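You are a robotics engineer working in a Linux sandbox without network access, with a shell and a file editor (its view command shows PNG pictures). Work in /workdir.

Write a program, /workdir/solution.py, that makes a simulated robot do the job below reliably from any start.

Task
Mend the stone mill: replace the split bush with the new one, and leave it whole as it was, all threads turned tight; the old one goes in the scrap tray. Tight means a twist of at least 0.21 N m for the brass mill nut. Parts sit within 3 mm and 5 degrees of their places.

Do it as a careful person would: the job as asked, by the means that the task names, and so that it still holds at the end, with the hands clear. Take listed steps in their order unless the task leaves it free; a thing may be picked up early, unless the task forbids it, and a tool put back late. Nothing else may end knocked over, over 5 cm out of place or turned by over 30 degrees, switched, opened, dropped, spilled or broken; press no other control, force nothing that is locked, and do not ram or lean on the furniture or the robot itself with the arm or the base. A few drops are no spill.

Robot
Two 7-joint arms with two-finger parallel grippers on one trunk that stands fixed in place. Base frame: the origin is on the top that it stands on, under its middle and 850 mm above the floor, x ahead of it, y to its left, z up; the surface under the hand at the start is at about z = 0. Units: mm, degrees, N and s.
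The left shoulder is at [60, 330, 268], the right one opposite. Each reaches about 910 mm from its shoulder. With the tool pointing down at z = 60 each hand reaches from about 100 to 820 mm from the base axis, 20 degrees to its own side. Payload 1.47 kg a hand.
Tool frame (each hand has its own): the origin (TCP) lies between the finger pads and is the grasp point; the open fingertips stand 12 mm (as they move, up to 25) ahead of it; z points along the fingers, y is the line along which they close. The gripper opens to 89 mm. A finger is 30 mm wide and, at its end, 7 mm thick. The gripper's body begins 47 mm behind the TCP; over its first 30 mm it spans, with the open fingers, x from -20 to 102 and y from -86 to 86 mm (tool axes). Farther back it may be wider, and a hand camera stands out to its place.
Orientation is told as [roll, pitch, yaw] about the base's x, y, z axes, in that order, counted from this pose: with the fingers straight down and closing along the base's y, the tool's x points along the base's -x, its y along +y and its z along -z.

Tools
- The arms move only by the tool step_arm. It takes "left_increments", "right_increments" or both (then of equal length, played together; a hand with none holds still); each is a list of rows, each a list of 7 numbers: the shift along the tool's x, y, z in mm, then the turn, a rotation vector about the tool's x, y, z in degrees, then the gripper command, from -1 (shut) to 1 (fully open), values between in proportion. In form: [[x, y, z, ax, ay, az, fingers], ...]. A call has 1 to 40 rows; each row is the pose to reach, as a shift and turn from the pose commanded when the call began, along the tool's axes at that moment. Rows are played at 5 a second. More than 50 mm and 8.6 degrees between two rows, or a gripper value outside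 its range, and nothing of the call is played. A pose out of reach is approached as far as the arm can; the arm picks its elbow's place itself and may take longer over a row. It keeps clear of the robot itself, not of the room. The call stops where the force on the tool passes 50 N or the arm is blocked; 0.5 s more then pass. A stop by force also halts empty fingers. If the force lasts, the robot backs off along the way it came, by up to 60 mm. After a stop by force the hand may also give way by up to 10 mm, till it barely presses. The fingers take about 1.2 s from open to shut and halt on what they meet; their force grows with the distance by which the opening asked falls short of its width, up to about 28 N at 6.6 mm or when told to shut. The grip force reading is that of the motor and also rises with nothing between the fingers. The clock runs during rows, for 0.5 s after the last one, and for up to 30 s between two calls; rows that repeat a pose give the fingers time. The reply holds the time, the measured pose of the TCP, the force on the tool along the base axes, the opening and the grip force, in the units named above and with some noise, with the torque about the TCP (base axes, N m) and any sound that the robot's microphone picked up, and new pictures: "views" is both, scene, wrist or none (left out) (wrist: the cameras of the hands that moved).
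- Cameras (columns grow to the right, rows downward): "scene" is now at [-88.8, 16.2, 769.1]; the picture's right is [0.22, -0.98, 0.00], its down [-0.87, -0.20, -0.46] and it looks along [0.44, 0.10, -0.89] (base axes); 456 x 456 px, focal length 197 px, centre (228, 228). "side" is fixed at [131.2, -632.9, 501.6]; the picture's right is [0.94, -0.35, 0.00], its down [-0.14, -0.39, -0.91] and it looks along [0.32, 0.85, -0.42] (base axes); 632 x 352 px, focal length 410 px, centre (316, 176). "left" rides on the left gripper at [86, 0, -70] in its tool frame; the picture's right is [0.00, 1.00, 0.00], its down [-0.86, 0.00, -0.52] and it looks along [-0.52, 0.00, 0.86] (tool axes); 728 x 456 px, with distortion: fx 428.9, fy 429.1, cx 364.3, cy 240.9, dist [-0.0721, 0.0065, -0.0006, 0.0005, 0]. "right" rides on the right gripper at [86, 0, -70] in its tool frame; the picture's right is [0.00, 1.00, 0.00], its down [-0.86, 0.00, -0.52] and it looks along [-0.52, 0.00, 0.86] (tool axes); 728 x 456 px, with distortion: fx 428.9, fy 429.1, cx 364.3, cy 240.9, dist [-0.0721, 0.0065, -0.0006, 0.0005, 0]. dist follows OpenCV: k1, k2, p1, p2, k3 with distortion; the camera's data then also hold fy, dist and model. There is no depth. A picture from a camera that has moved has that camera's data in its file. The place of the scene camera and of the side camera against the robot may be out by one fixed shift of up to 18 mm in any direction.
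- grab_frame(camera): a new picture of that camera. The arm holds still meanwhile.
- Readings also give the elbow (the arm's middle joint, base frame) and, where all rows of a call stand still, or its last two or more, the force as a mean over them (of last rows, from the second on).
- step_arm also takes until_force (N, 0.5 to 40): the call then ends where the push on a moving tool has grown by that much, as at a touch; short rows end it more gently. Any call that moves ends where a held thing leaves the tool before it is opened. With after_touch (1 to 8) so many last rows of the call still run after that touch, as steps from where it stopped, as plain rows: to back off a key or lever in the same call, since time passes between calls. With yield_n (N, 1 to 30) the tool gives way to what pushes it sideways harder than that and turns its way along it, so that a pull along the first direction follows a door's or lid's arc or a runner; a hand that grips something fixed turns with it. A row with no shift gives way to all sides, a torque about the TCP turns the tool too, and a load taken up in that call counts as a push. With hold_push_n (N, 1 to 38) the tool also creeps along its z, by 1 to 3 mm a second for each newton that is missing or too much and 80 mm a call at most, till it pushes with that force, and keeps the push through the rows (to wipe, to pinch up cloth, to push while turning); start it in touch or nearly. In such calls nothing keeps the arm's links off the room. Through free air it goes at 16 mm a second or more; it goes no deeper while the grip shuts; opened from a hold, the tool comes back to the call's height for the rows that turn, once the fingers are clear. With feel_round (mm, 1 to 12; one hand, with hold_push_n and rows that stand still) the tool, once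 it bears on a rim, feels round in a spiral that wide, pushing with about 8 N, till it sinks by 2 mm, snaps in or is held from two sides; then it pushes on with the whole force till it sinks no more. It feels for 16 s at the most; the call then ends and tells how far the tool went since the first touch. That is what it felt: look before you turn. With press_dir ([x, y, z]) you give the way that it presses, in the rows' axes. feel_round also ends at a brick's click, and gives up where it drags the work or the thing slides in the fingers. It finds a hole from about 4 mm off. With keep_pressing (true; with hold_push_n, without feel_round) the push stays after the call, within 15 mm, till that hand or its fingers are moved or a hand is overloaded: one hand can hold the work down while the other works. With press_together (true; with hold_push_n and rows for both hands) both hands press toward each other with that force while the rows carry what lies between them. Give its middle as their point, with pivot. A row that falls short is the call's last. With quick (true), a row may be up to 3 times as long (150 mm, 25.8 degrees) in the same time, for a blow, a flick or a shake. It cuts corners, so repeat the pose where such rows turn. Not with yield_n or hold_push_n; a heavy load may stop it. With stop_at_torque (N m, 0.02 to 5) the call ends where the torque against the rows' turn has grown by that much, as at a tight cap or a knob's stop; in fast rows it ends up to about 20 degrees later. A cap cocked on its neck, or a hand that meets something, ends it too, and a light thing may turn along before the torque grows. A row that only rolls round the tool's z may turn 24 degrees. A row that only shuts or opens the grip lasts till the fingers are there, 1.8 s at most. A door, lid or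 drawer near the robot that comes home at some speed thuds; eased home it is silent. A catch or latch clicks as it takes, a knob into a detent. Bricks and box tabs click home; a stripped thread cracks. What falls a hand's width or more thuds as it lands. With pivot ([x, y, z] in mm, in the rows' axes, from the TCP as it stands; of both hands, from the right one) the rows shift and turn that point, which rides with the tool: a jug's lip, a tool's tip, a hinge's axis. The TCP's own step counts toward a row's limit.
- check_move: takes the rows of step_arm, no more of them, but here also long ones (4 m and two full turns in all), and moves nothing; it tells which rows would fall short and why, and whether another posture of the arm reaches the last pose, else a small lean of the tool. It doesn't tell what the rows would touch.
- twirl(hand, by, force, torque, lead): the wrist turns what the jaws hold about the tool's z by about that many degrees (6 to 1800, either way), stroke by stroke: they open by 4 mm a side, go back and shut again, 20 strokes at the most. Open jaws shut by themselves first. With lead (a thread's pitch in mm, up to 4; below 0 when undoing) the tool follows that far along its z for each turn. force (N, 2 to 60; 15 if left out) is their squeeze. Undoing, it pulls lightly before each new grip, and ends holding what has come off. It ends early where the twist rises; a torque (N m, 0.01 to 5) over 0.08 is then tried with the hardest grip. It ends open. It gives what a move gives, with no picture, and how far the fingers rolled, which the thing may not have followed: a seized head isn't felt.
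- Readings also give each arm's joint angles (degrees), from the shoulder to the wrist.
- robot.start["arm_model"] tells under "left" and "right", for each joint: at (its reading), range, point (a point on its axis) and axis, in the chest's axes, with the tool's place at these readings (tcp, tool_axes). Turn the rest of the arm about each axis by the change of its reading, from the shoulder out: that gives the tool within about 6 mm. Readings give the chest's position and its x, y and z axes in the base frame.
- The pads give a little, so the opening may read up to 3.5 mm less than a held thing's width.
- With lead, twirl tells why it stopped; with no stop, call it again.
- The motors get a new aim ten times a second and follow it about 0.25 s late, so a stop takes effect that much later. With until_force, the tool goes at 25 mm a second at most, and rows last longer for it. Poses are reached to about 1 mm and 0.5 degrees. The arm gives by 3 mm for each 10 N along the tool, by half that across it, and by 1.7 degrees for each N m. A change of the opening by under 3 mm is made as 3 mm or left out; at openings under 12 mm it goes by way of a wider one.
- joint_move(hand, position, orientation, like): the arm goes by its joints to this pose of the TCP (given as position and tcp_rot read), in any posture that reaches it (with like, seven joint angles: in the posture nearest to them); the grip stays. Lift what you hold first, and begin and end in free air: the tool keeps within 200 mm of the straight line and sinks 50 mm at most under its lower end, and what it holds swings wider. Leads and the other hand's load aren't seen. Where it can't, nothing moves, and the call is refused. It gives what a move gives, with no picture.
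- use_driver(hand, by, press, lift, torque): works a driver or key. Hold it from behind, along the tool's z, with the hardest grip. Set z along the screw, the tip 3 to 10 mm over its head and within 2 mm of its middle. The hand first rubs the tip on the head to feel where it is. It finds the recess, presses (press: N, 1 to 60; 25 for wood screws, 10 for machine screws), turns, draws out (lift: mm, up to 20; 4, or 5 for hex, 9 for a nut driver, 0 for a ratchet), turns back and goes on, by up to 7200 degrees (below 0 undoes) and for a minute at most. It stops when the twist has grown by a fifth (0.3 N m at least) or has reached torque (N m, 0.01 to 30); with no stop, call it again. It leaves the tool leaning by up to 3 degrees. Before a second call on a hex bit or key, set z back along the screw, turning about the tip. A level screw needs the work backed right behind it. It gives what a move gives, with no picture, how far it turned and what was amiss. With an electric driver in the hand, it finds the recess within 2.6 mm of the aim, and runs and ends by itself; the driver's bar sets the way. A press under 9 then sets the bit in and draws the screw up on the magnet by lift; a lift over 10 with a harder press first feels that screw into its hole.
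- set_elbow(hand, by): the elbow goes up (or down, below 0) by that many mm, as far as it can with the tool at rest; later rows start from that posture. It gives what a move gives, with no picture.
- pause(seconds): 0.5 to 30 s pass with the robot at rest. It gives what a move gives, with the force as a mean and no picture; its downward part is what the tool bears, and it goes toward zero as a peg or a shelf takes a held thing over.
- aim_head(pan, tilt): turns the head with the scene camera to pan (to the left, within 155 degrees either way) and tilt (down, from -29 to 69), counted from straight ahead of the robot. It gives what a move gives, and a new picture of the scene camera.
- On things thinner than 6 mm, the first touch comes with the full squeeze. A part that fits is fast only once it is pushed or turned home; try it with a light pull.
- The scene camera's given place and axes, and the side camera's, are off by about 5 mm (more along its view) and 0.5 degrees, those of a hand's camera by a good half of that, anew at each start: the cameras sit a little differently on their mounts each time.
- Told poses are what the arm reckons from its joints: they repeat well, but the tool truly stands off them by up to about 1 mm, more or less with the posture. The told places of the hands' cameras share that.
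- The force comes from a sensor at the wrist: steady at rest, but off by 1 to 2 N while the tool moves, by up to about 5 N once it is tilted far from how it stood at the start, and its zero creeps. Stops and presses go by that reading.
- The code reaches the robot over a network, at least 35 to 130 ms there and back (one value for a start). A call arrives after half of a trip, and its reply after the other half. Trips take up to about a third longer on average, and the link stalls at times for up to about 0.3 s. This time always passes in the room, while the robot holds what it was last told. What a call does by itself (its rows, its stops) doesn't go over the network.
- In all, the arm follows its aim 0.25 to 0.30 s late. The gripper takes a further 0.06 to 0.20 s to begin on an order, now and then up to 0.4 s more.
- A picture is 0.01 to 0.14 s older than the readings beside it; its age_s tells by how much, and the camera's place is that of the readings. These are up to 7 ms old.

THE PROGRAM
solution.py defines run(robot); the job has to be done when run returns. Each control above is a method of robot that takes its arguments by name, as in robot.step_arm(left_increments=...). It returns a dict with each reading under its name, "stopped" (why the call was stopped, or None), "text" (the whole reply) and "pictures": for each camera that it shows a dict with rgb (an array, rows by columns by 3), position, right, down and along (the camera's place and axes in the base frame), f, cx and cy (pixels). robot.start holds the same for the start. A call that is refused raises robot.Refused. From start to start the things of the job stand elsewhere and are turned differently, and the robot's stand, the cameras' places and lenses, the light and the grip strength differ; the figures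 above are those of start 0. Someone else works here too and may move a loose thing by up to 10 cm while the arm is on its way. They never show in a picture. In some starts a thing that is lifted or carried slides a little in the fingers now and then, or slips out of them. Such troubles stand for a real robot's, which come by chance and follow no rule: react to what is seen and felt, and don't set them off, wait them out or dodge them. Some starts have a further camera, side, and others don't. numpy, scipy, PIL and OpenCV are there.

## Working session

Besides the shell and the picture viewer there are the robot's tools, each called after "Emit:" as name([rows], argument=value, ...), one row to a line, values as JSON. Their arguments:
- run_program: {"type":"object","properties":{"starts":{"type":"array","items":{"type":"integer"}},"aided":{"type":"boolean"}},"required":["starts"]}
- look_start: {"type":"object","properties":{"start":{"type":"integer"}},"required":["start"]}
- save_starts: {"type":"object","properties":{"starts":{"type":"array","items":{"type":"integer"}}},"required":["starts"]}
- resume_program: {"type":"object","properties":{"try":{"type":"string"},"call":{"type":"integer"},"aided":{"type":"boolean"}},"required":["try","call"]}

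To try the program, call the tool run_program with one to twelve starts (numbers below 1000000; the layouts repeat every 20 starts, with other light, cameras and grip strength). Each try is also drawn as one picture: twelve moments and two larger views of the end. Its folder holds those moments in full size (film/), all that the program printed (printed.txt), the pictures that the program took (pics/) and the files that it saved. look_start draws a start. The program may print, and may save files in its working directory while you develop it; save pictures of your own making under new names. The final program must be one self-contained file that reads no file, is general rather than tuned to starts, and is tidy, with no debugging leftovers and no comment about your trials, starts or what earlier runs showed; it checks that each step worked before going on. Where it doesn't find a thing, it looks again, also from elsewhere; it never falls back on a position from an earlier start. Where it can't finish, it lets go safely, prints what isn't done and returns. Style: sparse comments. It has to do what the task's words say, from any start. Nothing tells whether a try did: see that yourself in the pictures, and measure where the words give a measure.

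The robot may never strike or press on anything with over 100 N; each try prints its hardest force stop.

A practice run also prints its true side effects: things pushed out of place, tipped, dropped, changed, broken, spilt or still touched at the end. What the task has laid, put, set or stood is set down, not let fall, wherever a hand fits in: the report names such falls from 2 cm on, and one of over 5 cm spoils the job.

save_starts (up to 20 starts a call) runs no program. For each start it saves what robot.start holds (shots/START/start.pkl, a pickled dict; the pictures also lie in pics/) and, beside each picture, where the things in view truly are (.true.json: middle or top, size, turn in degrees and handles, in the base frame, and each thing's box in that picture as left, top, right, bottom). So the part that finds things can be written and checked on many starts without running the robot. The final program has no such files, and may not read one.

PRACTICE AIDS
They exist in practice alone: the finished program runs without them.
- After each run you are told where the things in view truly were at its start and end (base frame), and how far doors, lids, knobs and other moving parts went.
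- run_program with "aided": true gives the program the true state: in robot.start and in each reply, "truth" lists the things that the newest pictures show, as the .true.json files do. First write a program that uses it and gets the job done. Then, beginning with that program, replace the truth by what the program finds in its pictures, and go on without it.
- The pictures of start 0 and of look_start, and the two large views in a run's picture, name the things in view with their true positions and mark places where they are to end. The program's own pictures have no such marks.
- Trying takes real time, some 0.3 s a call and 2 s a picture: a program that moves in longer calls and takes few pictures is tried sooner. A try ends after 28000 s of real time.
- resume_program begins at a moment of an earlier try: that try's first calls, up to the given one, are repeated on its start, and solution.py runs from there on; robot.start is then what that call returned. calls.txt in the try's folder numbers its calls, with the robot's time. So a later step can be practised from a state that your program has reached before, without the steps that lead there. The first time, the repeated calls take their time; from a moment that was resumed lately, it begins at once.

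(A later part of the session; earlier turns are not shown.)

```bash
cd /workdir && cat src/b_find.py
```

```text
DEBUG=None
def robust(misses, spread):
    """Least squares that shrugs off stray edge points; spread is how far each unknown may lie from 0."""
    x = np.zeros(len(spread))
    for soft, loss in ((4.0, 'soft_l1'), (1.0, 'cauchy')):
        x = least_squares(lambda x: np.r_[misses(x), np.tile(x / spread, 6)], x, loss=loss, f_scale=soft,
                          x_scale=np.minimum(spread, 5), xtol=1e-3, ftol=1e-3, max_nfev=25).x
    return x, float(np.mean(np.minimum(np.abs(misses(x)), 4)))


def fit(sightings, name, pose, spread):
    """Shift and turn the pose, along and about those axes that have a spread, to match the sighted edges."""
    spread = np.array(spread, float)
    middle = pose([0, 0, MIDDLE[name]])

    def moved(x):
        change = np.zeros(6)
        change[spread > 0] = x[:-1]
        return pose.turned(spun(change[3:]), middle).shifted(change[:3])

    def misses(x):
        trial = moved(x)
        return np.concatenate([view.distance(SHAPE[key], trial, edge) for view, key, edge in sightings]) - x[-1]

    x, miss = robust(misses, np.r_[spread[spread > 0], 0.4])
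    return moved(x), miss


def feature(name):
    return 'crank' if name == 'stone' else name


def silhouette(view, key, pose):
    mask = view.draw(SHAPE[key], pose)
    if key == 'crank':
        mask &= ~view.draw(SHAPE['stone'], pose) | view.draw(SHAPE[key][1:], pose)
    return mask


def sighting(blob, key, pose):
    edge = blob.edge
    if key == 'crank' and len(edge):
        edge = edge[blob.view.distance(SHAPE['stone'], pose, edge) > 6]
    return blob.view, key, edge


def matching(view, key, pose, least):
    """Sightings of the blobs that cover about what the shape would at this pose, the best first."""
    model = silhouette(view, key, pose)
    size = (model & ~view.hidden).sum()
    rated = [(b.overlap(model), b) for b in view.blobs(key) if least * size < b.area < size / least]
    found = [sighting(b, key, pose) for overlap, b in sorted(rated, key=lambda r: -r[0]) if overlap > least]
    return [s for s in found if len(s[2]) > 15]


def refine(views, name, pose, spread):
    """The pose fitted to what the views show near it, and the mean miss in pixels."""
    chosen, result = [], (pose, np.inf)
    for key, view in product(('crank', 'bore') if name == 'stone' else (name,), views):
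        options = [(fit(chosen + [s], name, pose, spread), s) for s in matching(view, key, result[0], 0.3)[:3]]
        options = [o for o in options if matching(view, key, o[0][0], 0.6)]
        if options:
            result, best = min(options, key=lambda o: o[0][1])
            chosen.append(best)
    if name == 'stone' and spread[0] and all(key != 'bore' for _, key, _ in chosen):
        return result[0], np.inf
    return result


def spot_in(view, name, pose, reach):
    """The part as it stood at pose, but maybe shifted up to reach and turned about the vertical; or None."""
    key = feature(name)
    spread = [30, 30, 0, 0, 0, 40 if name in ('stone', 'tray') or pose.tilt > 20 else 0]
    found, miss = refine([view], name, pose, spread)
    if miss < 1.5:
        return found
    inner = np.vstack(SHAPE[key]).mean(0)
    guesses = []
    for blob, angle in product(view.blobs(key), range(0, 360, 30) if spread[5] else [0]):
        guess = pose.turned(turn(UP, angle), pose.p)
        guess = guess.shifted(view.on_plane(blob.centre, guess(inner)[2])[0] - guess(inner))
        if apart(guess, pose) < reach:
            guesses.append((blob.overlap(silhouette(view, key, guess)), guess))
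    guesses = [guess for overlap, guess in sorted(guesses, key=lambda g: -g[0])[:4] if overlap > 0.35]
    found, miss = min([(found, miss)] + [refine([view], name, g, spread) for g in guesses], key=lambda r: r[1])
    return found if miss < 1.5 else None


def meeting_point(first, second):
    """Where the rays through two blobs come closest, and how close."""
    a, b = (unit(blob.view.rays(blob.centre)[0]) for blob in (first, second))
    p, q = first.view.camera.p, second.view.camera.p
    s, t = np.linalg.lstsq(np.c_[a, -b], q - p, rcond=None)[0]
    return (p + s * a + q + t * b) / 2, np.linalg.norm(p + s * a - q - t * b)


def glimpses(views, name):
    """Points at which two views see something of the part's colour and about its size."""
    points = []
    for first, second in combinations(views, 2):
        for pair in product(first.blobs(feature(name), 150), second.blobs(feature(name), 150)):
            point, gap = meeting_point(*pair)
            sizes = [b.area * (np.linalg.norm(point - b.view.camera.p) / b.view.f) ** 2 for b in pair]
            if gap < 12 and 200 < min(sizes) and max(sizes) < 2500:
                if all(np.linalg.norm(point - known) > 10 for known in points):
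                    points.append(point)
    return points


def agreement(views, key, pose):
    """How well the shape at this pose covers the best blob of each view, from 0 to 1."""
    models = [silhouette(view, key, pose) & ~view.hidden for view in views]
    overlaps = [max((b.overlap(m) for b in v.blobs(key, m.sum() / 5)), default=0) for v, m in zip(views, models)]
    return np.average(overlaps, weights=[m.sum() + 1 for m in models])


def hole_shows(views, nut):
    """Above 0 if the views that face the nut's underside show its dark hole, below 0 if they show none."""
    votes = []
    for view in views:
        if unit(nut.p - view.camera.p) @ nut.axis > 0.5:
            hole, ring = (view.sample(view.value * ~view.hidden, nut(lathe([(r, 0)]))[None]) for r in (1.5, 9))
            if hole.min() > 0:
                votes.append(1 if hole.mean() < 0.7 * np.median(ring) else -1)
    return np.sign(sum(votes))


def pose_about(views, name, point):
    """The part's pose about that point in whatever way it lies, and a rating of it up to about 1."""
    key = feature(name)
    inner = np.vstack(SHAPE[key]).mean(0)
    if name == 'stone':
        attitudes = [turn(UP, a) @ R for a in range(0, 360, 30)
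                     for R in (np.eye(3), *(turn([np.cos(b), np.sin(b), 0], 25) for b in np.arange(4) * np.pi / 2))]
    else:
        attitudes = [turn(UP, a) @ turn(ACROSS, b) for a in range(0, 360, 30) for b in (45, 90, 135)]
        attitudes += [np.eye(3), turn(ACROSS, 180)]
    guesses = sorted((Pose(point - R @ inner, R) for R in attitudes), key=lambda g: -agreement(views, key, g))[:5]
    if name == 'nut':
        guesses += [g.turned(turn(g.R[:, 0], 180), point) for g in guesses] + [Pose(point - inner)]
    best, spread = (None, 0.0), [30, 30, 30, 60, 60, 60]
    for pose in guesses:
        for least in (0.2, 0.4):
            sightings = [s for view in views for s in matching(view, key, pose, least)[:1]]
            pose, miss = fit(sightings, name, pose, spread) if len(sightings) > 1 else (pose, np.inf)
        if name == 'stone' and miss < 3:
            pose, miss = refine(views, name, pose, spread)
        rating = agreement(views, key, pose) - miss / 10
        if name == 'nut':
            rating += 0.05 * hole_shows(views, pose) + 0.02 * (pose.tilt < 10)
        if DEBUG: DEBUG(pose, miss, agreement(views, key, pose), name == 'nut' and hole_shows(views, pose), rating)
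        best = max(best, (pose, rating), key=lambda b: b[1])
    return best


def slid_hold(view, name, hold):
    """The part's pose in the hand if its edges show that it has slid or pitched in the fingers; else None."""
    pivot = hold.p + hold.axis * (hold.axis @ (14 * UP - hold.p))
    slide, pitch = (a.ravel() for a in np.meshgrid(np.arange(-4, 26, 0.5), np.arange(-60, 61)))
    turns = spun(np.outer(pitch, ACROSS))
    angles = np.radians(np.linspace(-50, 50, 9))
    arc = np.outer(np.cos(angles), np.cross(hold.axis, ACROSS)) + np.outer(np.sin(angles), ACROSS)
    image = np.log(view.img + 12)
    score = -0.002 * (np.abs(slide) + np.abs(pitch))
    for x, radius, z, side in ARCS[name]:
        centres = hold([x, 0, z]) - pivot - slide[:, None, None] * hold.axis
        inner, outer = (view.sample(image, view.tool(pivot + (centres + side * r * arc) @ turns.transpose(0, 2, 1)))
                        for r in (radius - 0.6, radius + 0.6))
        score += np.sqrt(np.linalg.norm(np.clip(inner - outer, -0.4, 0.4).mean(1), axis=1)) / len(ARCS[name])
    best = score.argmax()
    if score[best] < score[(np.abs(slide) < 3.6) & (np.abs(pitch) < 6.5)].max() + 0.045:
        return None
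    return hold.shifted(-slide[best] * hold.axis).turned(turn(ACROSS, pitch[best] * (abs(pitch[best]) > 5)), pivot)


def calibrate(sightings, nut):
    """A hand camera's fix and the nut's pose from sightings of the seated nut, and the mean miss."""
    def misses(x):
        for view, _, _ in sightings:
            view.correct(x[:6])
        pose = nut.shifted([x[6], x[7], 0])
        return np.concatenate([view.distance(SHAPE['nut'], pose, edge) for view, _, edge in sightings]) - x[8]

    x, miss = robust(misses, np.array([2, 2, 3.3, 0.3, 0.3, 0.3, 30, 30, 0.5]))
    return x[:6], nut.shifted([x[6], x[7], 0]), miss


def find_mill(view):
    """The mill's pose in a wide view (a brass speck amid grey on blue), x along the board to the left; or None."""
    def blueness(points):
        return view.sample(view.blue, points[None]).mean()

    best = (0.25, None)
    for blob in view.blobs('nut', 6):
        mill = Pose(view.on_plane(blob.centre, NUT_SEAT + 12)[0]).at_height(BOARD)
        around, within = (blueness(mill(lathe([(r, 0) for r in radii]))) for radii in ((140, 160, 180), (30, 60)))
        best = max(best, (around - 2 * within, mill), key=lambda b: b[0])
    if best[1] is None:
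        return None
    board = box(np.arange(-305, 306, 10), np.arange(-115, 116, 5), (0,))
    return max((Pose(best[1].p, turn(UP, a)) for a in range(180)), key=lambda pose: blueness(pose(board)))
```

```bash
cd /workdir && cat src/c_arm.py src/d_bench.py
```

```text
class Mishap(Exception):
    """A step went wrong in a way that another attempt may mend."""


class OutOfReach(Mishap):
    """The other hand may do better."""


def hand_axes(camera_heading, lean=0.0):
    """Fingers down, the camera on the side of that heading, the hand's back leaning toward the camera."""
    return turn(UP, camera_heading) @ turn(ACROSS, lean) @ np.diag([1.0, -1.0, -1.0])


def lean_of(hold):
    """How far the hand leans when the part that it holds is upright."""
    return heading([-hold.axis[2], -hold.axis[0]])


def between(start, goal, step, twist=None):
    """Poses on the straight way to the goal; twist is the roll about the tool's z if not the shortest."""
    lean = rotvec(swing(start.axis, goal.axis))
    if twist is None:
        twist = roll_between(start, goal)
    n = int(max(np.linalg.norm(goal.p - start.p) / step, np.hypot(np.linalg.norm(lean), twist) / 7.5)) + 1
    return [Pose(start.p + k * (goal.p - start.p), spun(k * lean) @ start.R @ turn(UP, k * twist))
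            for k in np.arange(1, n + 1) / n]


def roll_between(start, goal):
    return heading((start.R.T @ swing(goal.axis, start.axis) @ goal.R)[:, 0])


class Arm:
    def __init__(self, robot, hand):
        self.robot, self.hand = robot, hand
        self.side = 1 if hand == 'left' else -1
        self.fix = np.zeros(6)
        self.fingers = 1.0
        self.held = self.hold = None
        self.read(robot.start)

    def read(self, reply):
        def reading(key):
            return np.array(reply[f'{self.hand}_{key}'], float)

        R = Rotation.from_euler('xyz', reading('tcp_rot'), degrees=True).as_matrix() @ np.diag([-1, 1, -1])
        self.tool = Pose(reading('position'), R)
        self.force, self.gap = reading('contact_force'), float(reading('finger_gap'))
        self.twist = -reading('torque') @ self.tool.axis
        self.swivel, self.wrist = reading('joint angles')[[2, 6]] * -self.side
        self.stopped = reply.get('stopped')

    @property
    def load(self):
        """The pose of the held part."""
        return self.tool * self.hold

    @property
    def dropped(self):
        return self.held and (self.gap < 12 or 'left the tool' in str(self.stopped))

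    def facing(self, pose):
        """The heading from the shoulder to the wrist."""
        return heading(pose([0, 0, -270])[:2] - SHOULDER[self.hand])

    def wrist_at(self, pose):
        """About what the wrist's roll would be at this pose, 0 in the middle of its range."""
        return roll_between(Pose(pose.p, hand_axes(self.facing(pose))), pose)

    def way(self, goal, step, start=None):
        """The straight way to the goal that keeps the wrist within its range."""
        start, wrist = (start, self.wrist_at(start)) if start else (self.tool, self.wrist)
        twist = roll_between(start, goal)
        wanted = self.wrist_at(goal) - wrist - wrap(self.facing(goal) - self.facing(start))
        return between(start, goal, step, twist + 360 * round((wanted - twist) / 360))

    def rows(self, poses):
        steps = [self.tool.inverse() * pose for pose in poses]
        return [[*step.p, *rotvec(step.R), self.fingers] for step in steps]

    def increments(self, rows):
        return {f'{self.hand}_increments': np.array(rows, float).tolist()}

    def step(self, rows, **options):
        """Play the rows; True if they ran to their end."""
        self.read(self.robot.step_arm(**self.increments(rows), **options))
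        if self.dropped:
            raise Mishap(f'the {self.held} slipped out of the fingers')
        return not self.stopped

    def follow(self, poses, step=40, **options):
        path = [p for a, b in zip([self.tool] + poses, poses) for p in between(a, b, step)]
        path.append(path[-1])
        while path:
            turns = np.cumsum([np.linalg.norm(rotvec(a.R.T @ b.R)) for a, b in zip([self.tool] + path, path)])
            count = min(40, int((turns < 170).sum()))
            if not self.step(self.rows(path[:count]), **options):
                return False
            path = path[count:]
        return True

    def reaches(self, *legs):
        """Whether the arm can go through these lists of poses, one after the other."""
        path = []
        for leg in legs:
            path += self.way(leg[0], 150, path[-1] if path else None)[::-6][::-1] + leg[1:]
        try:
            return 'every row is in reach' in self.robot.check_move(**self.increments(self.rows(path)))['text']
        except self.robot.Refused:
            return False

    def perch(self, toward):
        """Go high up toward that place, with the elbow upright and the wrist in the middle of its range."""
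        out = toward[:2] - SHOULDER[self.hand]
        goal = Pose([*SHOULDER[self.hand] + unit(out) * np.clip(np.linalg.norm(out), 220, 400), HIGH],
                    hand_axes(heading(out)))
        if self.tool.p[2] < HIGH - 20:
            self.follow([self.tool.at_height(HIGH)])
        try:
            self.read(self.robot.joint_move(hand=self.hand, position=goal.p.tolist(),
                                            orientation=[0, 0, float(wrap(heading(out) + 180))],
                                            like=[float(-self.side * heading(out)), -20, 0, 105, 0, 95, 0]))
        except self.robot.Refused:
            self.follow(self.way(goal, 45), 48)

    def settle(self, goal):
        """Close in on the goal; of a small error half is the arm's scatter, so only half is made up."""
        for _ in range(3):
            error = self.tool.inverse() * goal
            shift, angle = error.p, rotvec(error.R)
            if np.linalg.norm(shift * [1, 1, 0.5]) < 0.55 and np.linalg.norm(angle) < 0.7:
                return
            shift, angle = shift - np.clip(shift, -1, 1) / 2, angle - np.clip(angle, -0.6, 0.6) / 2
            self.follow([self.tool * Pose(shift, spun(angle))], 10)
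        if np.linalg.norm(goal.p - self.tool.p) > 3:
            raise Mishap(f'the {self.hand} hand did not get to its place')

    def open(self, gap):
        self.held = None
        self.fingers = min(gap / 44.4 - 1, 1.0)
        if abs(self.gap - gap) > 2:
            self.step([[0] * 6 + [self.fingers]])

    def shut(self):
        self.fingers = -1.0
        self.step([[0] * 6 + [-1]])

    def roll(self, by, lead=0.0, rate=22.0, **options):
        """Roll about the tool's z (above 0 does up), following a thread of that lead; gives how far it got."""
        before, n = self.tool, int(np.ceil(abs(by) / rate))
        self.step([[0, 0, a * lead / 360, 0, 0, a, self.fingers] for a in np.linspace(0, by, n + 1)[1:]], **options)
        return by + wrap(roll_between(before, self.tool) - by + np.sign(by) * 150) - np.sign(by) * 150

    def feel_for_hole(self, force):
        self.step([[0] * 6 + [self.fingers]] * 5, hold_push_n=force, feel_round=4,
                  press_dir=(-self.tool.R[2]).tolist())

    def look(self):
        picture = self.robot.grab_frame(camera=self.hand)['pictures'][self.hand]
        return View(picture, self.fix, self.tool, self.gap)


# What stands in the way, as upright tubes: place along the part's x, inner and outer radius, top.
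BUSH_TUBES = [(0, 0, 17, 3), (0, 0, 11, 20), (0, 0, 11, 38), (0, 0, 11, 56)]
TUBES = {
    'bed': [(0, 0, 104, 30), (0, 89, 104, 48), (0, 0, 51, 52), (0, 0, 4, 120), (-118, 0, 24, 48)],
    'stone': [(0, 0, 50, 34), (0, 0, 24, 52), (58, 0, 13, 26), (HANDLE, 0, 14, 26), (HANDLE, 0, 9, 67)],
    'nut': [(0, 0, 15.5, 2), (0, 0, 15.5, 19)],
    'new bush': BUSH_TUBES,
    'old bush': BUSH_TUBES,
}


def hand_points(gap):
    """Points on the underside of the hand, in the tool frame."""
    tip, across = tip_reach(gap), np.linspace(-15, 15, 5)
    fingers = [box(across, (-gap / 2 - y, gap / 2 + y), (tip - z,))
               for y, z in ((0, 0), (4, 0), (8, 0), (8, 6), (15, 11), (15, 25), (28, 40))]
    body = box(np.linspace(-20, 102, 12), np.linspace(-86, 86, 16), (-47,))
    body = body[(body[:, 0] < 40) | (np.abs(body[:, 1]) < 55)]
    back = box((-45, 0, 45, 110), (-70, -35, 0, 35, 70), (-85, -130, -200, -260, -320))
    return np.vstack([*fingers, body, back])


def part_points(name):
    if name != 'stone':
        return np.vstack(SHAPE[name])
    return np.vstack([*SHAPE['stone'], *SHAPE['crank'], lathe([(r, 0) for r in (4, 16, 28, 40)])])


class Bench:
    """Where the things on the table are believed to be."""

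    def __init__(self, mill):
        self.board = mill
        self.at = {'bed': mill, 'stone': mill.at_height(BED_TOP), 'nut': mill.at_height(NUT_SEAT),
                   'old bush': mill.at_height(BED_TOP)}

    def height(self, points, margin=0.0, without=()):
        """The top of whatever lies within the margin of each point, seen from above."""
        along, across, _ = self.board.inverse()(points).T
        top = np.where((np.abs(along) < 310 + margin) & (np.abs(across) < 115 + margin), BOARD, 0.0)
        top = np.maximum(top, np.clip(1.4 * (margin - across - 126), 0, 270))   # the leaflet on its stand
        top = np.maximum(top, 110.0 * (np.abs(along) > 420 - margin))           # other people's things
        for name, pose in self.at.items():
            if name in without:
                continue
            if name == 'tray':
                x, y, _ = np.abs(pose.inverse()(points)).T
                out = np.maximum(x - 50, y - 60)
                top = np.maximum(top, np.where(out < -6 - margin, TRAY_FLOOR, TRAY_RIM) * (out < margin))
                continue
            for x, inner, outer, z in TUBES[name]:
                centre = pose([x, 0, z])
                r = np.hypot(*(points[:, :2] - centre[:2]).T)
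                level = centre[2] + outer * np.sin(np.radians(pose.tilt))
                top = np.maximum(top, level * ((r >= inner - margin) & (r <= outer + margin)))
        return top

    def clearance(self, points, margin, without=()):
        return float(np.min(points[:, 2] - self.height(points, margin, without)))

    def support(self, name, pose):
        """The height of what the part would stand on there."""
        return float(self.height(pose(lathe([(0, 0), (8, 0)])), 0, (name,)).max())

    def on_spindle(self, pose):
        return apart(pose, self.at['bed']) < 6 and pose.tilt < 15 and pose.p[2] < SPINDLE_TOP + 3

    def in_tray(self, pose):
        x, y, z = np.abs(self.at['tray'].inverse()(pose([0, 0, 28])))
        return x < 45 and y < 55 and z < 38

    def free_places(self, name, pose, shoulder):
        """A few places on the board for the part, turned as it is now: roomy, near and handy ones first."""
        axes = turn(UP, heading(pose.R[:, 0]))
        points = part_points(name)[::2] @ axes.T
        radius = TUBES[name][0][2]
        loose = [other.p for key, other in self.at.items() if key not in (name, 'bed', 'tray') and other.p[2] < 30]
        rated = []
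        grid = box(np.arange(radius - 300, 301 - radius, 10), np.arange(radius - 108, 109 - radius, 8), [0])
        for p in self.board(grid):
            room = next((m for m in (26, 18, 10) if self.height(points + p, m, [name]).max() <= BOARD), 0)
            if room:
                crowding = sum(max(0, 110 - np.hypot(*(points + p - other)[:, :2].T).min()) for other in loose)
                strain = max(0, abs(np.linalg.norm(p[:2] - shoulder) - 430) - 160)
                rated.append((np.linalg.norm(p[:2] - pose.p[:2]) - 4 * room + crowding + 2 * strain, Pose(p, axes)))
        places = []
        for _, place in sorted(rated, key=lambda r: r[0]):
            if all(apart(place, other) > 60 for other in places):
                places.append(place)
        return places[:6]
```

```bash
cd /workdir && cat src/e_hands.py
```

```text
# Width, opening to ask for, height of the grip on the part, and how far ahead of the TCP that point lies.
GRIP = {'nut': (30, 42, 9.5, 18.5), 'stone': (48, 70, 44, 16),
        'new bush': (22, 42, 38, 10), 'old bush': (22, 42, 38, 10)}
TOUCH = {'nut': 2.5, 'stone': 6.0, 'new bush': 2.5, 'old bush': 2.5}
STANDOFF, MARGIN = 55.0, 22.0


def backed(tool, by=STANDOFF):
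    return tool * Pose(-by * UP)


def upright(pose):
    return Pose(pose.p, swing(pose.axis, UP) @ pose.R)


def unlike(tools, most):
    """The first few of the tool poses that are not turned much like an earlier one."""
    kept = []
    for tool in tools:
        if all(tool.axis @ other.axis < 0.99 or tool.R[:, 0] @ other.R[:, 0] < 0.8 for other in kept):
            kept.append(tool)
            yield tool
            if len(kept) == most:
                return


def placing_lean(name, lean):
    """The hand's lean for setting down a part gripped at this lean: upright, nearly so, or else on its side."""
    if abs(lean) > (50 if name == 'old bush' else 85):
        return lean - 90 * np.sign(lean)
    return lean - np.sign(lean) * np.clip(abs(lean) - 45, 0, 30 if name == 'nut' else 15)


def fit_for_work(name, hold):
    return name == 'old bush' or abs(lean_of(hold)) < (4 if name == 'nut' else 33)


class Handling:
    """Finding, taking, carrying and setting down the parts."""

    def __init__(self, robot):
        self.robot = robot
        self.left, self.right = Arm(robot, 'left'), Arm(robot, 'right')
        self.bench = None
        self.mislaid = set()

    def other(self, arm):
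        return self.left if arm is self.right else self.right

    def rest(self, arm):
        place = np.array([330, 600 * arm.side, HIGH])
        if np.linalg.norm(arm.tool.p - place) > 20:
            arm.perch(place)

    def take_over(self, arm):
        self.rest(self.other(arm))
        if apart(arm.tool, self.bench.board) > 420 and arm.tool.p[2] > HIGH - 20:
            arm.perch(self.bench.board([150 * arm.side, 0, 0]))

    def travel(self, arm, goal):
        """Go over whatever is in the way, and with a part in hand no higher than need be."""
        points, step = hand_points(arm.gap), 15 if arm.held else 35
        if arm.held:
            points = np.vstack([points, arm.hold(part_points(arm.held))])
        way = [arm.tool] + arm.way(goal, step)
        need = np.array([p.p[2] + MARGIN - self.bench.clearance(p(points), 16, [arm.held]) for p in way])
        need[0], need[-1] = (min(need[k], way[k].p[2]) for k in (0, -1))
        need = np.max([need, np.r_[need[1:], 0], np.r_[0, need[:-1]]], axis=0)
        if not arm.held:
            need = np.maximum(need, [p.p[2] for p in way])
        level = np.minimum(np.maximum.accumulate(need), np.maximum.accumulate(need[::-1])[::-1])
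        if not arm.follow([p.at_height(z) for p, z in zip(way, level)] + [goal], 1.3 * step):
            raise Mishap(f'the {arm.hand} hand was stopped on its way')
        if np.linalg.norm(arm.tool.p - goal.p) > 8:
            raise Mishap(f'the {arm.hand} hand fell short')

    def viewpoints(self, arm, point, height, wrists):
        """Reachable poses from which the hand's camera sees the point in the middle of its picture."""
        for wrist in wrists:
            R = hand_axes(arm.facing(Pose(point + 500 * UP)) - wrist)
            pose = Pose(point + height * UP + R[:, 0] * (0.45 * (height + 70) - 86), R)
            pose = pose.shifted(UP * max(0, 30 - self.bench.clearance(pose(hand_points(89)), 25)))
            if arm.reaches([pose]):
                yield pose

    def make_out(self, views, name):
        """Note the part's pose if the views show it anywhere on or about the board."""
        bench = self.bench
        rival = bench.at.get({'nut': 'new bush', 'new bush': 'nut'}.get(name))

        def allowed(point):
            along, across, _ = bench.board.inverse()(point)
            return (-10 < point[2] < 160 and across > -150 and abs(along) < 480
                    and (rival is None or np.linalg.norm(point - rival([0, 0, 18])) > 20))

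        if name == 'tray':
            found = next(filter(None, (spot_in(view, name, bench.board, 480) for view in views)), None)
        else:
            found = triangulate(views, name, allowed)
        if found:
            bench.at[name] = self.levelled(views, name, found)
            self.mislaid.discard(name)
        return bool(found)

    def levelled(self, views, name, pose):
        """The pose made upright, and put on what is under it, if that fits the views as well."""
        if pose.tilt > 20 or name == 'tray':
            return pose
        level = pose.turned(swing(pose.axis, UP), pose([0, 0, MIDDLE[name]]))
        floor = BED_TOP if self.bench.on_spindle(level) else self.bench.support(name, level)
        grounded = abs(level.p[2] - floor) < 4
        found, miss = refine(views, name, level.at_height(floor) if grounded else level,
                             [10, 10, 0 if grounded else 5, 0, 0, 10 * (name == 'stone')])
        return found if miss < refine(views, name, pose, [10, 10, 5, 10, 10, 10])[1] + 0.25 else pose

    def search(self, arm, name):
        """Look for the part where it was last, then all over the board and before it."""
        bench = self.bench
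        arm.open(85)
        places = [bench.board([along * arm.side, across, 0]) for across in (0, 170) for along in (220, 0, -220)]
        if name in bench.at:
            last = bench.at[name].at_height(30).p
            places = [last] + sorted(places, key=lambda p: np.linalg.norm(p - last))
        for place in places:
            views = []
            for pose in self.viewpoints(arm, place, 210, (0, 100, -100)):
                self.travel(arm, pose)
                views.append(arm.look())
                if self.make_out(views, name):
                    return
        raise OutOfReach(f'the {name} is nowhere to be seen')

    def locate(self, arm, name):
        if name in self.mislaid or name not in self.bench.at:
            self.search(arm, name)
        return self.bench.at[name]

    def see(self, view, name):
        """Bring the part's pose up to date from a close view; False if it isn't about where it should be."""
        if self.bench.on_spindle(self.bench.at[name]):
            self.follow_mill(view)
            spread = [0, 0, 0, 0, 0, 20] if name == 'stone' else [3, 3, 0, 0, 0, 0]
            found, miss = refine([view], name, self.bench.at[name], spread)
            found = found if miss < 2.5 else None
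        else:
            found = spot_in(view, name, self.bench.at[name], 150)
        if found:
            self.bench.at[name] = found
        else:
            self.mislaid.add(name)
        return bool(found)

    def follow_mill(self, view):
        """Update the mill's axis, and with it all that is on the spindle."""
        bed = self.bench.at['bed']
        centre = view.rim_centre(bed.p, 12)
        if centre is None:
            centre = view.rim_centre(bed.p, 120)
        if centre is None:
            raise Mishap('the bed of the mill is not in sight')
        for name in [key for key, pose in self.bench.at.items() if self.bench.on_spindle(pose)]:
            self.bench.at[name] = Pose([*centre, self.bench.at[name].p[2]], self.bench.at[name].R)

    def clear(self, tool, name, pose, margin):
        """The least gap under the hand as it comes to the part at this pose and shuts on it."""
        width, opening, _, _ = GRIP[name]
        hand = np.vstack([hand_points(opening), hand_points(width)[:70]])
        stacked = [key for key, other in self.bench.at.items() if key in GRIP and apart(other, pose) < 6]
        points = np.vstack([backed(tool, by)(hand) for by in (0, 25, STANDOFF)])
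        return self.bench.clearance(points, margin, [name] + stacked)

    def grasps(self, arm, name, pose):
        """Tool poses that would grip the part at this pose and touch nothing else, the handiest first."""
        _, _, height, depth = GRIP[name]
        if name == 'stone':
            ways = product((0, 15, -15, 30, -30, 60, -60), range(-30, 21, 10))
        else:
            pose = Pose(pose.p, turn(UP, heading(pose.axis)) @ turn(ACROSS, pose.tilt))
            ways = product(range(-180, 180, 15), range(-180, 180, 5 if pose.tilt > 20 else 10))
        rated = []
        for spin, lean in ways:
            R = pose.R @ hand_axes(spin, lean)
            slant, placing = Pose(pose.p, -R).tilt, placing_lean(name, lean)
            wrist = abs(arm.wrist_at(Pose(pose.p, R))) if max(slant, abs(placing)) < 78 else 180
            if wrist < 150:
                cost = np.hypot(slant, placing) + 60 * abs(R[2, 1]) + wrist / 12 + abs(spin) * (name == 'stone') / 3
                cost += 100 * (abs(placing - lean) > 45 and name != 'old bush')
                rated += [(cost + 4 * abs(aside) + ahead - depth, Pose(pose(height * UP) - R @ [aside, 0, ahead], R))
                          for aside, ahead in product((0, 7, -7), {depth, 19})]
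        rated.sort(key=lambda r: r[0])
        return (tool for margin in (2.5, -2) for _, tool in rated if self.clear(tool, name, pose, margin) > 1)

    def placings(self, arm, name, hold, place):
        """Tool poses that would put a part so held at the place, the handiest first."""
        lean = placing_lean(name, lean_of(hold))
        tilt = np.radians(abs(lean - lean_of(hold)))
        middle = place.p + UP * (MIDDLE[name] * np.cos(tilt) + TUBES[name][0][2] * np.sin(tilt))
        headings = range(0, 360, 15)
        if name == 'stone':
            headings = [heading(place.R[:, 0]) - heading(hand_axes(0, lean) @ hold.R[:, 0])]
        tools = [Pose(middle - R @ hold(MIDDLE[name] * UP), R) for R in (hand_axes(h, lean) for h in headings)]
        tools.sort(key=lambda tool: abs(arm.wrist_at(tool) - arm.wrist) / 2 + abs(arm.wrist_at(tool)))
        for tool in tools:
            needed = [tool]
            if tilt > 1 and name != 'old bush':   # laid on its side, it has to be taken up once more
                needed.append(Pose(middle + 19 * UP, hand_axes(heading(tool.R @ hold.axis), 15)))
            if all(abs(arm.wrist_at(t)) < 150 and self.clear(t, name, place, 4) > -1 for t in needed):
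                yield tool

    def placing(self, arm, name, hold, places, *legs):
        """The first tool pose in reach, after those legs, that puts the part at one of the places; or None."""
        for place in places:
            for tool in unlike(self.placings(arm, name, hold, place), 8):
                if arm.reaches(*legs, [tool.shifted(60 * UP), tool, backed(tool)]):
                    return tool
        return None

    def grasp(self, arm, name, place):
        """A grasp in reach with which the part can go to the place, or else aside; or None."""
        pose = self.bench.at[name]
        aside = self.bench.free_places(name, pose, SHOULDER[arm.hand])
        for tool in unlike(self.grasps(arm, name, pose), 50):
            hold = tool.inverse() * pose
            leg = [backed(tool).shifted(60 * UP), backed(tool), tool, tool.shifted(80 * UP)]
            places = [place] if place and fit_for_work(name, hold) else aside
            if arm.reaches(leg) and self.placing(arm, name, hold, places, leg):
                return tool
        return None

    def approach(self, arm, name, place=None):
        """Bring the open hand to just before the part, and give the pose that grips it."""
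        for _ in range(4):
            believed = self.locate(arm, name)
            tool = self.grasp(arm, name, place) if abs(arm.swivel) < 70 else None
            if tool is None:
                arm.perch(believed.p)
                tool = self.grasp(arm, name, place)
            if tool is None:
                raise OutOfReach(f'the {arm.hand} hand cannot get at the {name}')
            arm.open(GRIP[name][1])
            self.travel(arm, backed(tool))
            if self.see(arm.look(), name):
                change = self.bench.at[name] * believed.inverse()
                if apart(self.bench.at[name], believed) < 6 and np.linalg.norm(rotvec(change.R)) < 10:
                    return change * tool
        raise Mishap(f'the {name} does not stay in sight')

    def grip(self, arm, name, tool):
        arm.settle(backed(tool))
        if not arm.follow([tool], 5, until_force=5) and np.linalg.norm(arm.tool.p - tool.p) > 3:
            self.mislaid.add(name)
            raise Mishap(f'the fingers met something on their way to the {name}')
        arm.settle(tool)
        self.shut_on(arm, name)

    def shut_on(self, arm, name):
        arm.shut()
        if not -5 < arm.gap - GRIP[name][0] < 3:
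            self.mislaid.add(name)
            raise Mishap(f'the fingers missed the {name}')

    def note_hold(self, arm, name):
        """Take the gripped part as held: the fingers have centred it and squared it up."""
        hold = arm.tool.inverse() * self.bench.at[name]
        grip = hold(GRIP[name][2] * UP)
        arm.held = name
        arm.hold = hold.turned(swing(hold.axis, hold.axis * [1, 0, 1]), grip).shifted(-grip[1] * ACROSS)

    def lift(self, arm):
        """Raise the held part off its support, or off the spindle."""
        start, name = arm.tool, arm.held
        rise = MARGIN + (SPINDLE_TOP - arm.load.p[2] if self.bench.on_spindle(arm.load) else 0)
        arm.follow([start.shifted(3 * UP)], 2)
        if not arm.follow([start.shifted(max(rise, 6) * UP)], 5, until_force=12):
            arm.follow([start], 5, until_force=20)
            arm.open(GRIP[name][1])
            self.mislaid.add(name)
            raise Mishap(f'the {name} is caught')

    def pick(self, arm, name, place=None):
        """Take the part to bring it to the place; where it lies awkwardly, stand it up and take it anew."""
        for _ in range(4):
            self.grip(arm, name, self.approach(arm, name, place))
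            self.note_hold(arm, name)
            self.lift(arm)
            if place is None or fit_for_work(name, arm.hold):
                return
            self.put_aside(arm)
        raise Mishap(f'the {name} does not stand up')

    def look_past_load(self, arm):
        """A view with the held part masked out; a slide of the part in the fingers is noted."""
        view = arm.look()
        arm.hold = slid_hold(view, arm.held, arm.hold) or arm.hold
        view.hide(SHAPE[arm.held], arm.load, 5)
        return view

    def carry(self, arm, places, above):
        """Bring the held part over the first of the places in reach; gives the tool pose there and a view."""
        for _ in range(3):
            hold = arm.hold
            tool = self.placing(arm, arm.held, hold, places)
            if tool is None:
                break
            self.travel(arm, tool.shifted(above * UP))
            view = self.look_past_load(arm)
            if arm.hold is hold:
                return tool, view
        raise OutOfReach(f'the {arm.held} cannot be brought to its place')

    def set_down(self, arm, tool):
        """Lower the held part until it bears, and let go."""
        arm.follow([tool.shifted(8 * UP)], 5, until_force=TOUCH[arm.held] + 1.5)
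        if arm.follow([tool.shifted(-15 * UP)], 2, until_force=TOUCH[arm.held]):
            raise Mishap(f'the {arm.held} did not touch down')
        pose = arm.load.at_height((tool * arm.hold).p[2])
        self.release(arm, upright(pose).at_height(self.bench.support(arm.held, pose)) if pose.tilt < 45 else pose)

    def release(self, arm, pose):
        name = arm.held
        self.bench.at[name] = pose
        arm.open(GRIP[name][1])
        arm.follow([backed(arm.tool)], 15)
        self.see(arm.look(), name)

    def put_aside(self, arm):
        """Set the held part down on a free place of the board."""
        places = self.bench.free_places(arm.held, arm.load, SHOULDER[arm.hand])
        self.set_down(arm, self.carry(arm, places, MARGIN)[0])

    def recover(self, arm):
        """After a mishap: note what was dropped, set down what is still held, and back off."""
        if arm.held and not arm.dropped:
            try:
                if self.bench.on_spindle(arm.load):
                    self.lift(arm)
                self.put_aside(arm)
            except Exception:
                if arm.held and not arm.dropped:
                    with suppress(Mishap):
                        arm.follow([arm.tool.at_height(20)], 4, until_force=5)
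        if arm.held:
            self.bench.at[arm.held] = arm.load
            self.mislaid.add(arm.held)
        arm.open(max(arm.gap + 16 * (arm.fingers == -1), 30))
        arm.follow([backed(arm.tool)], 15)
```

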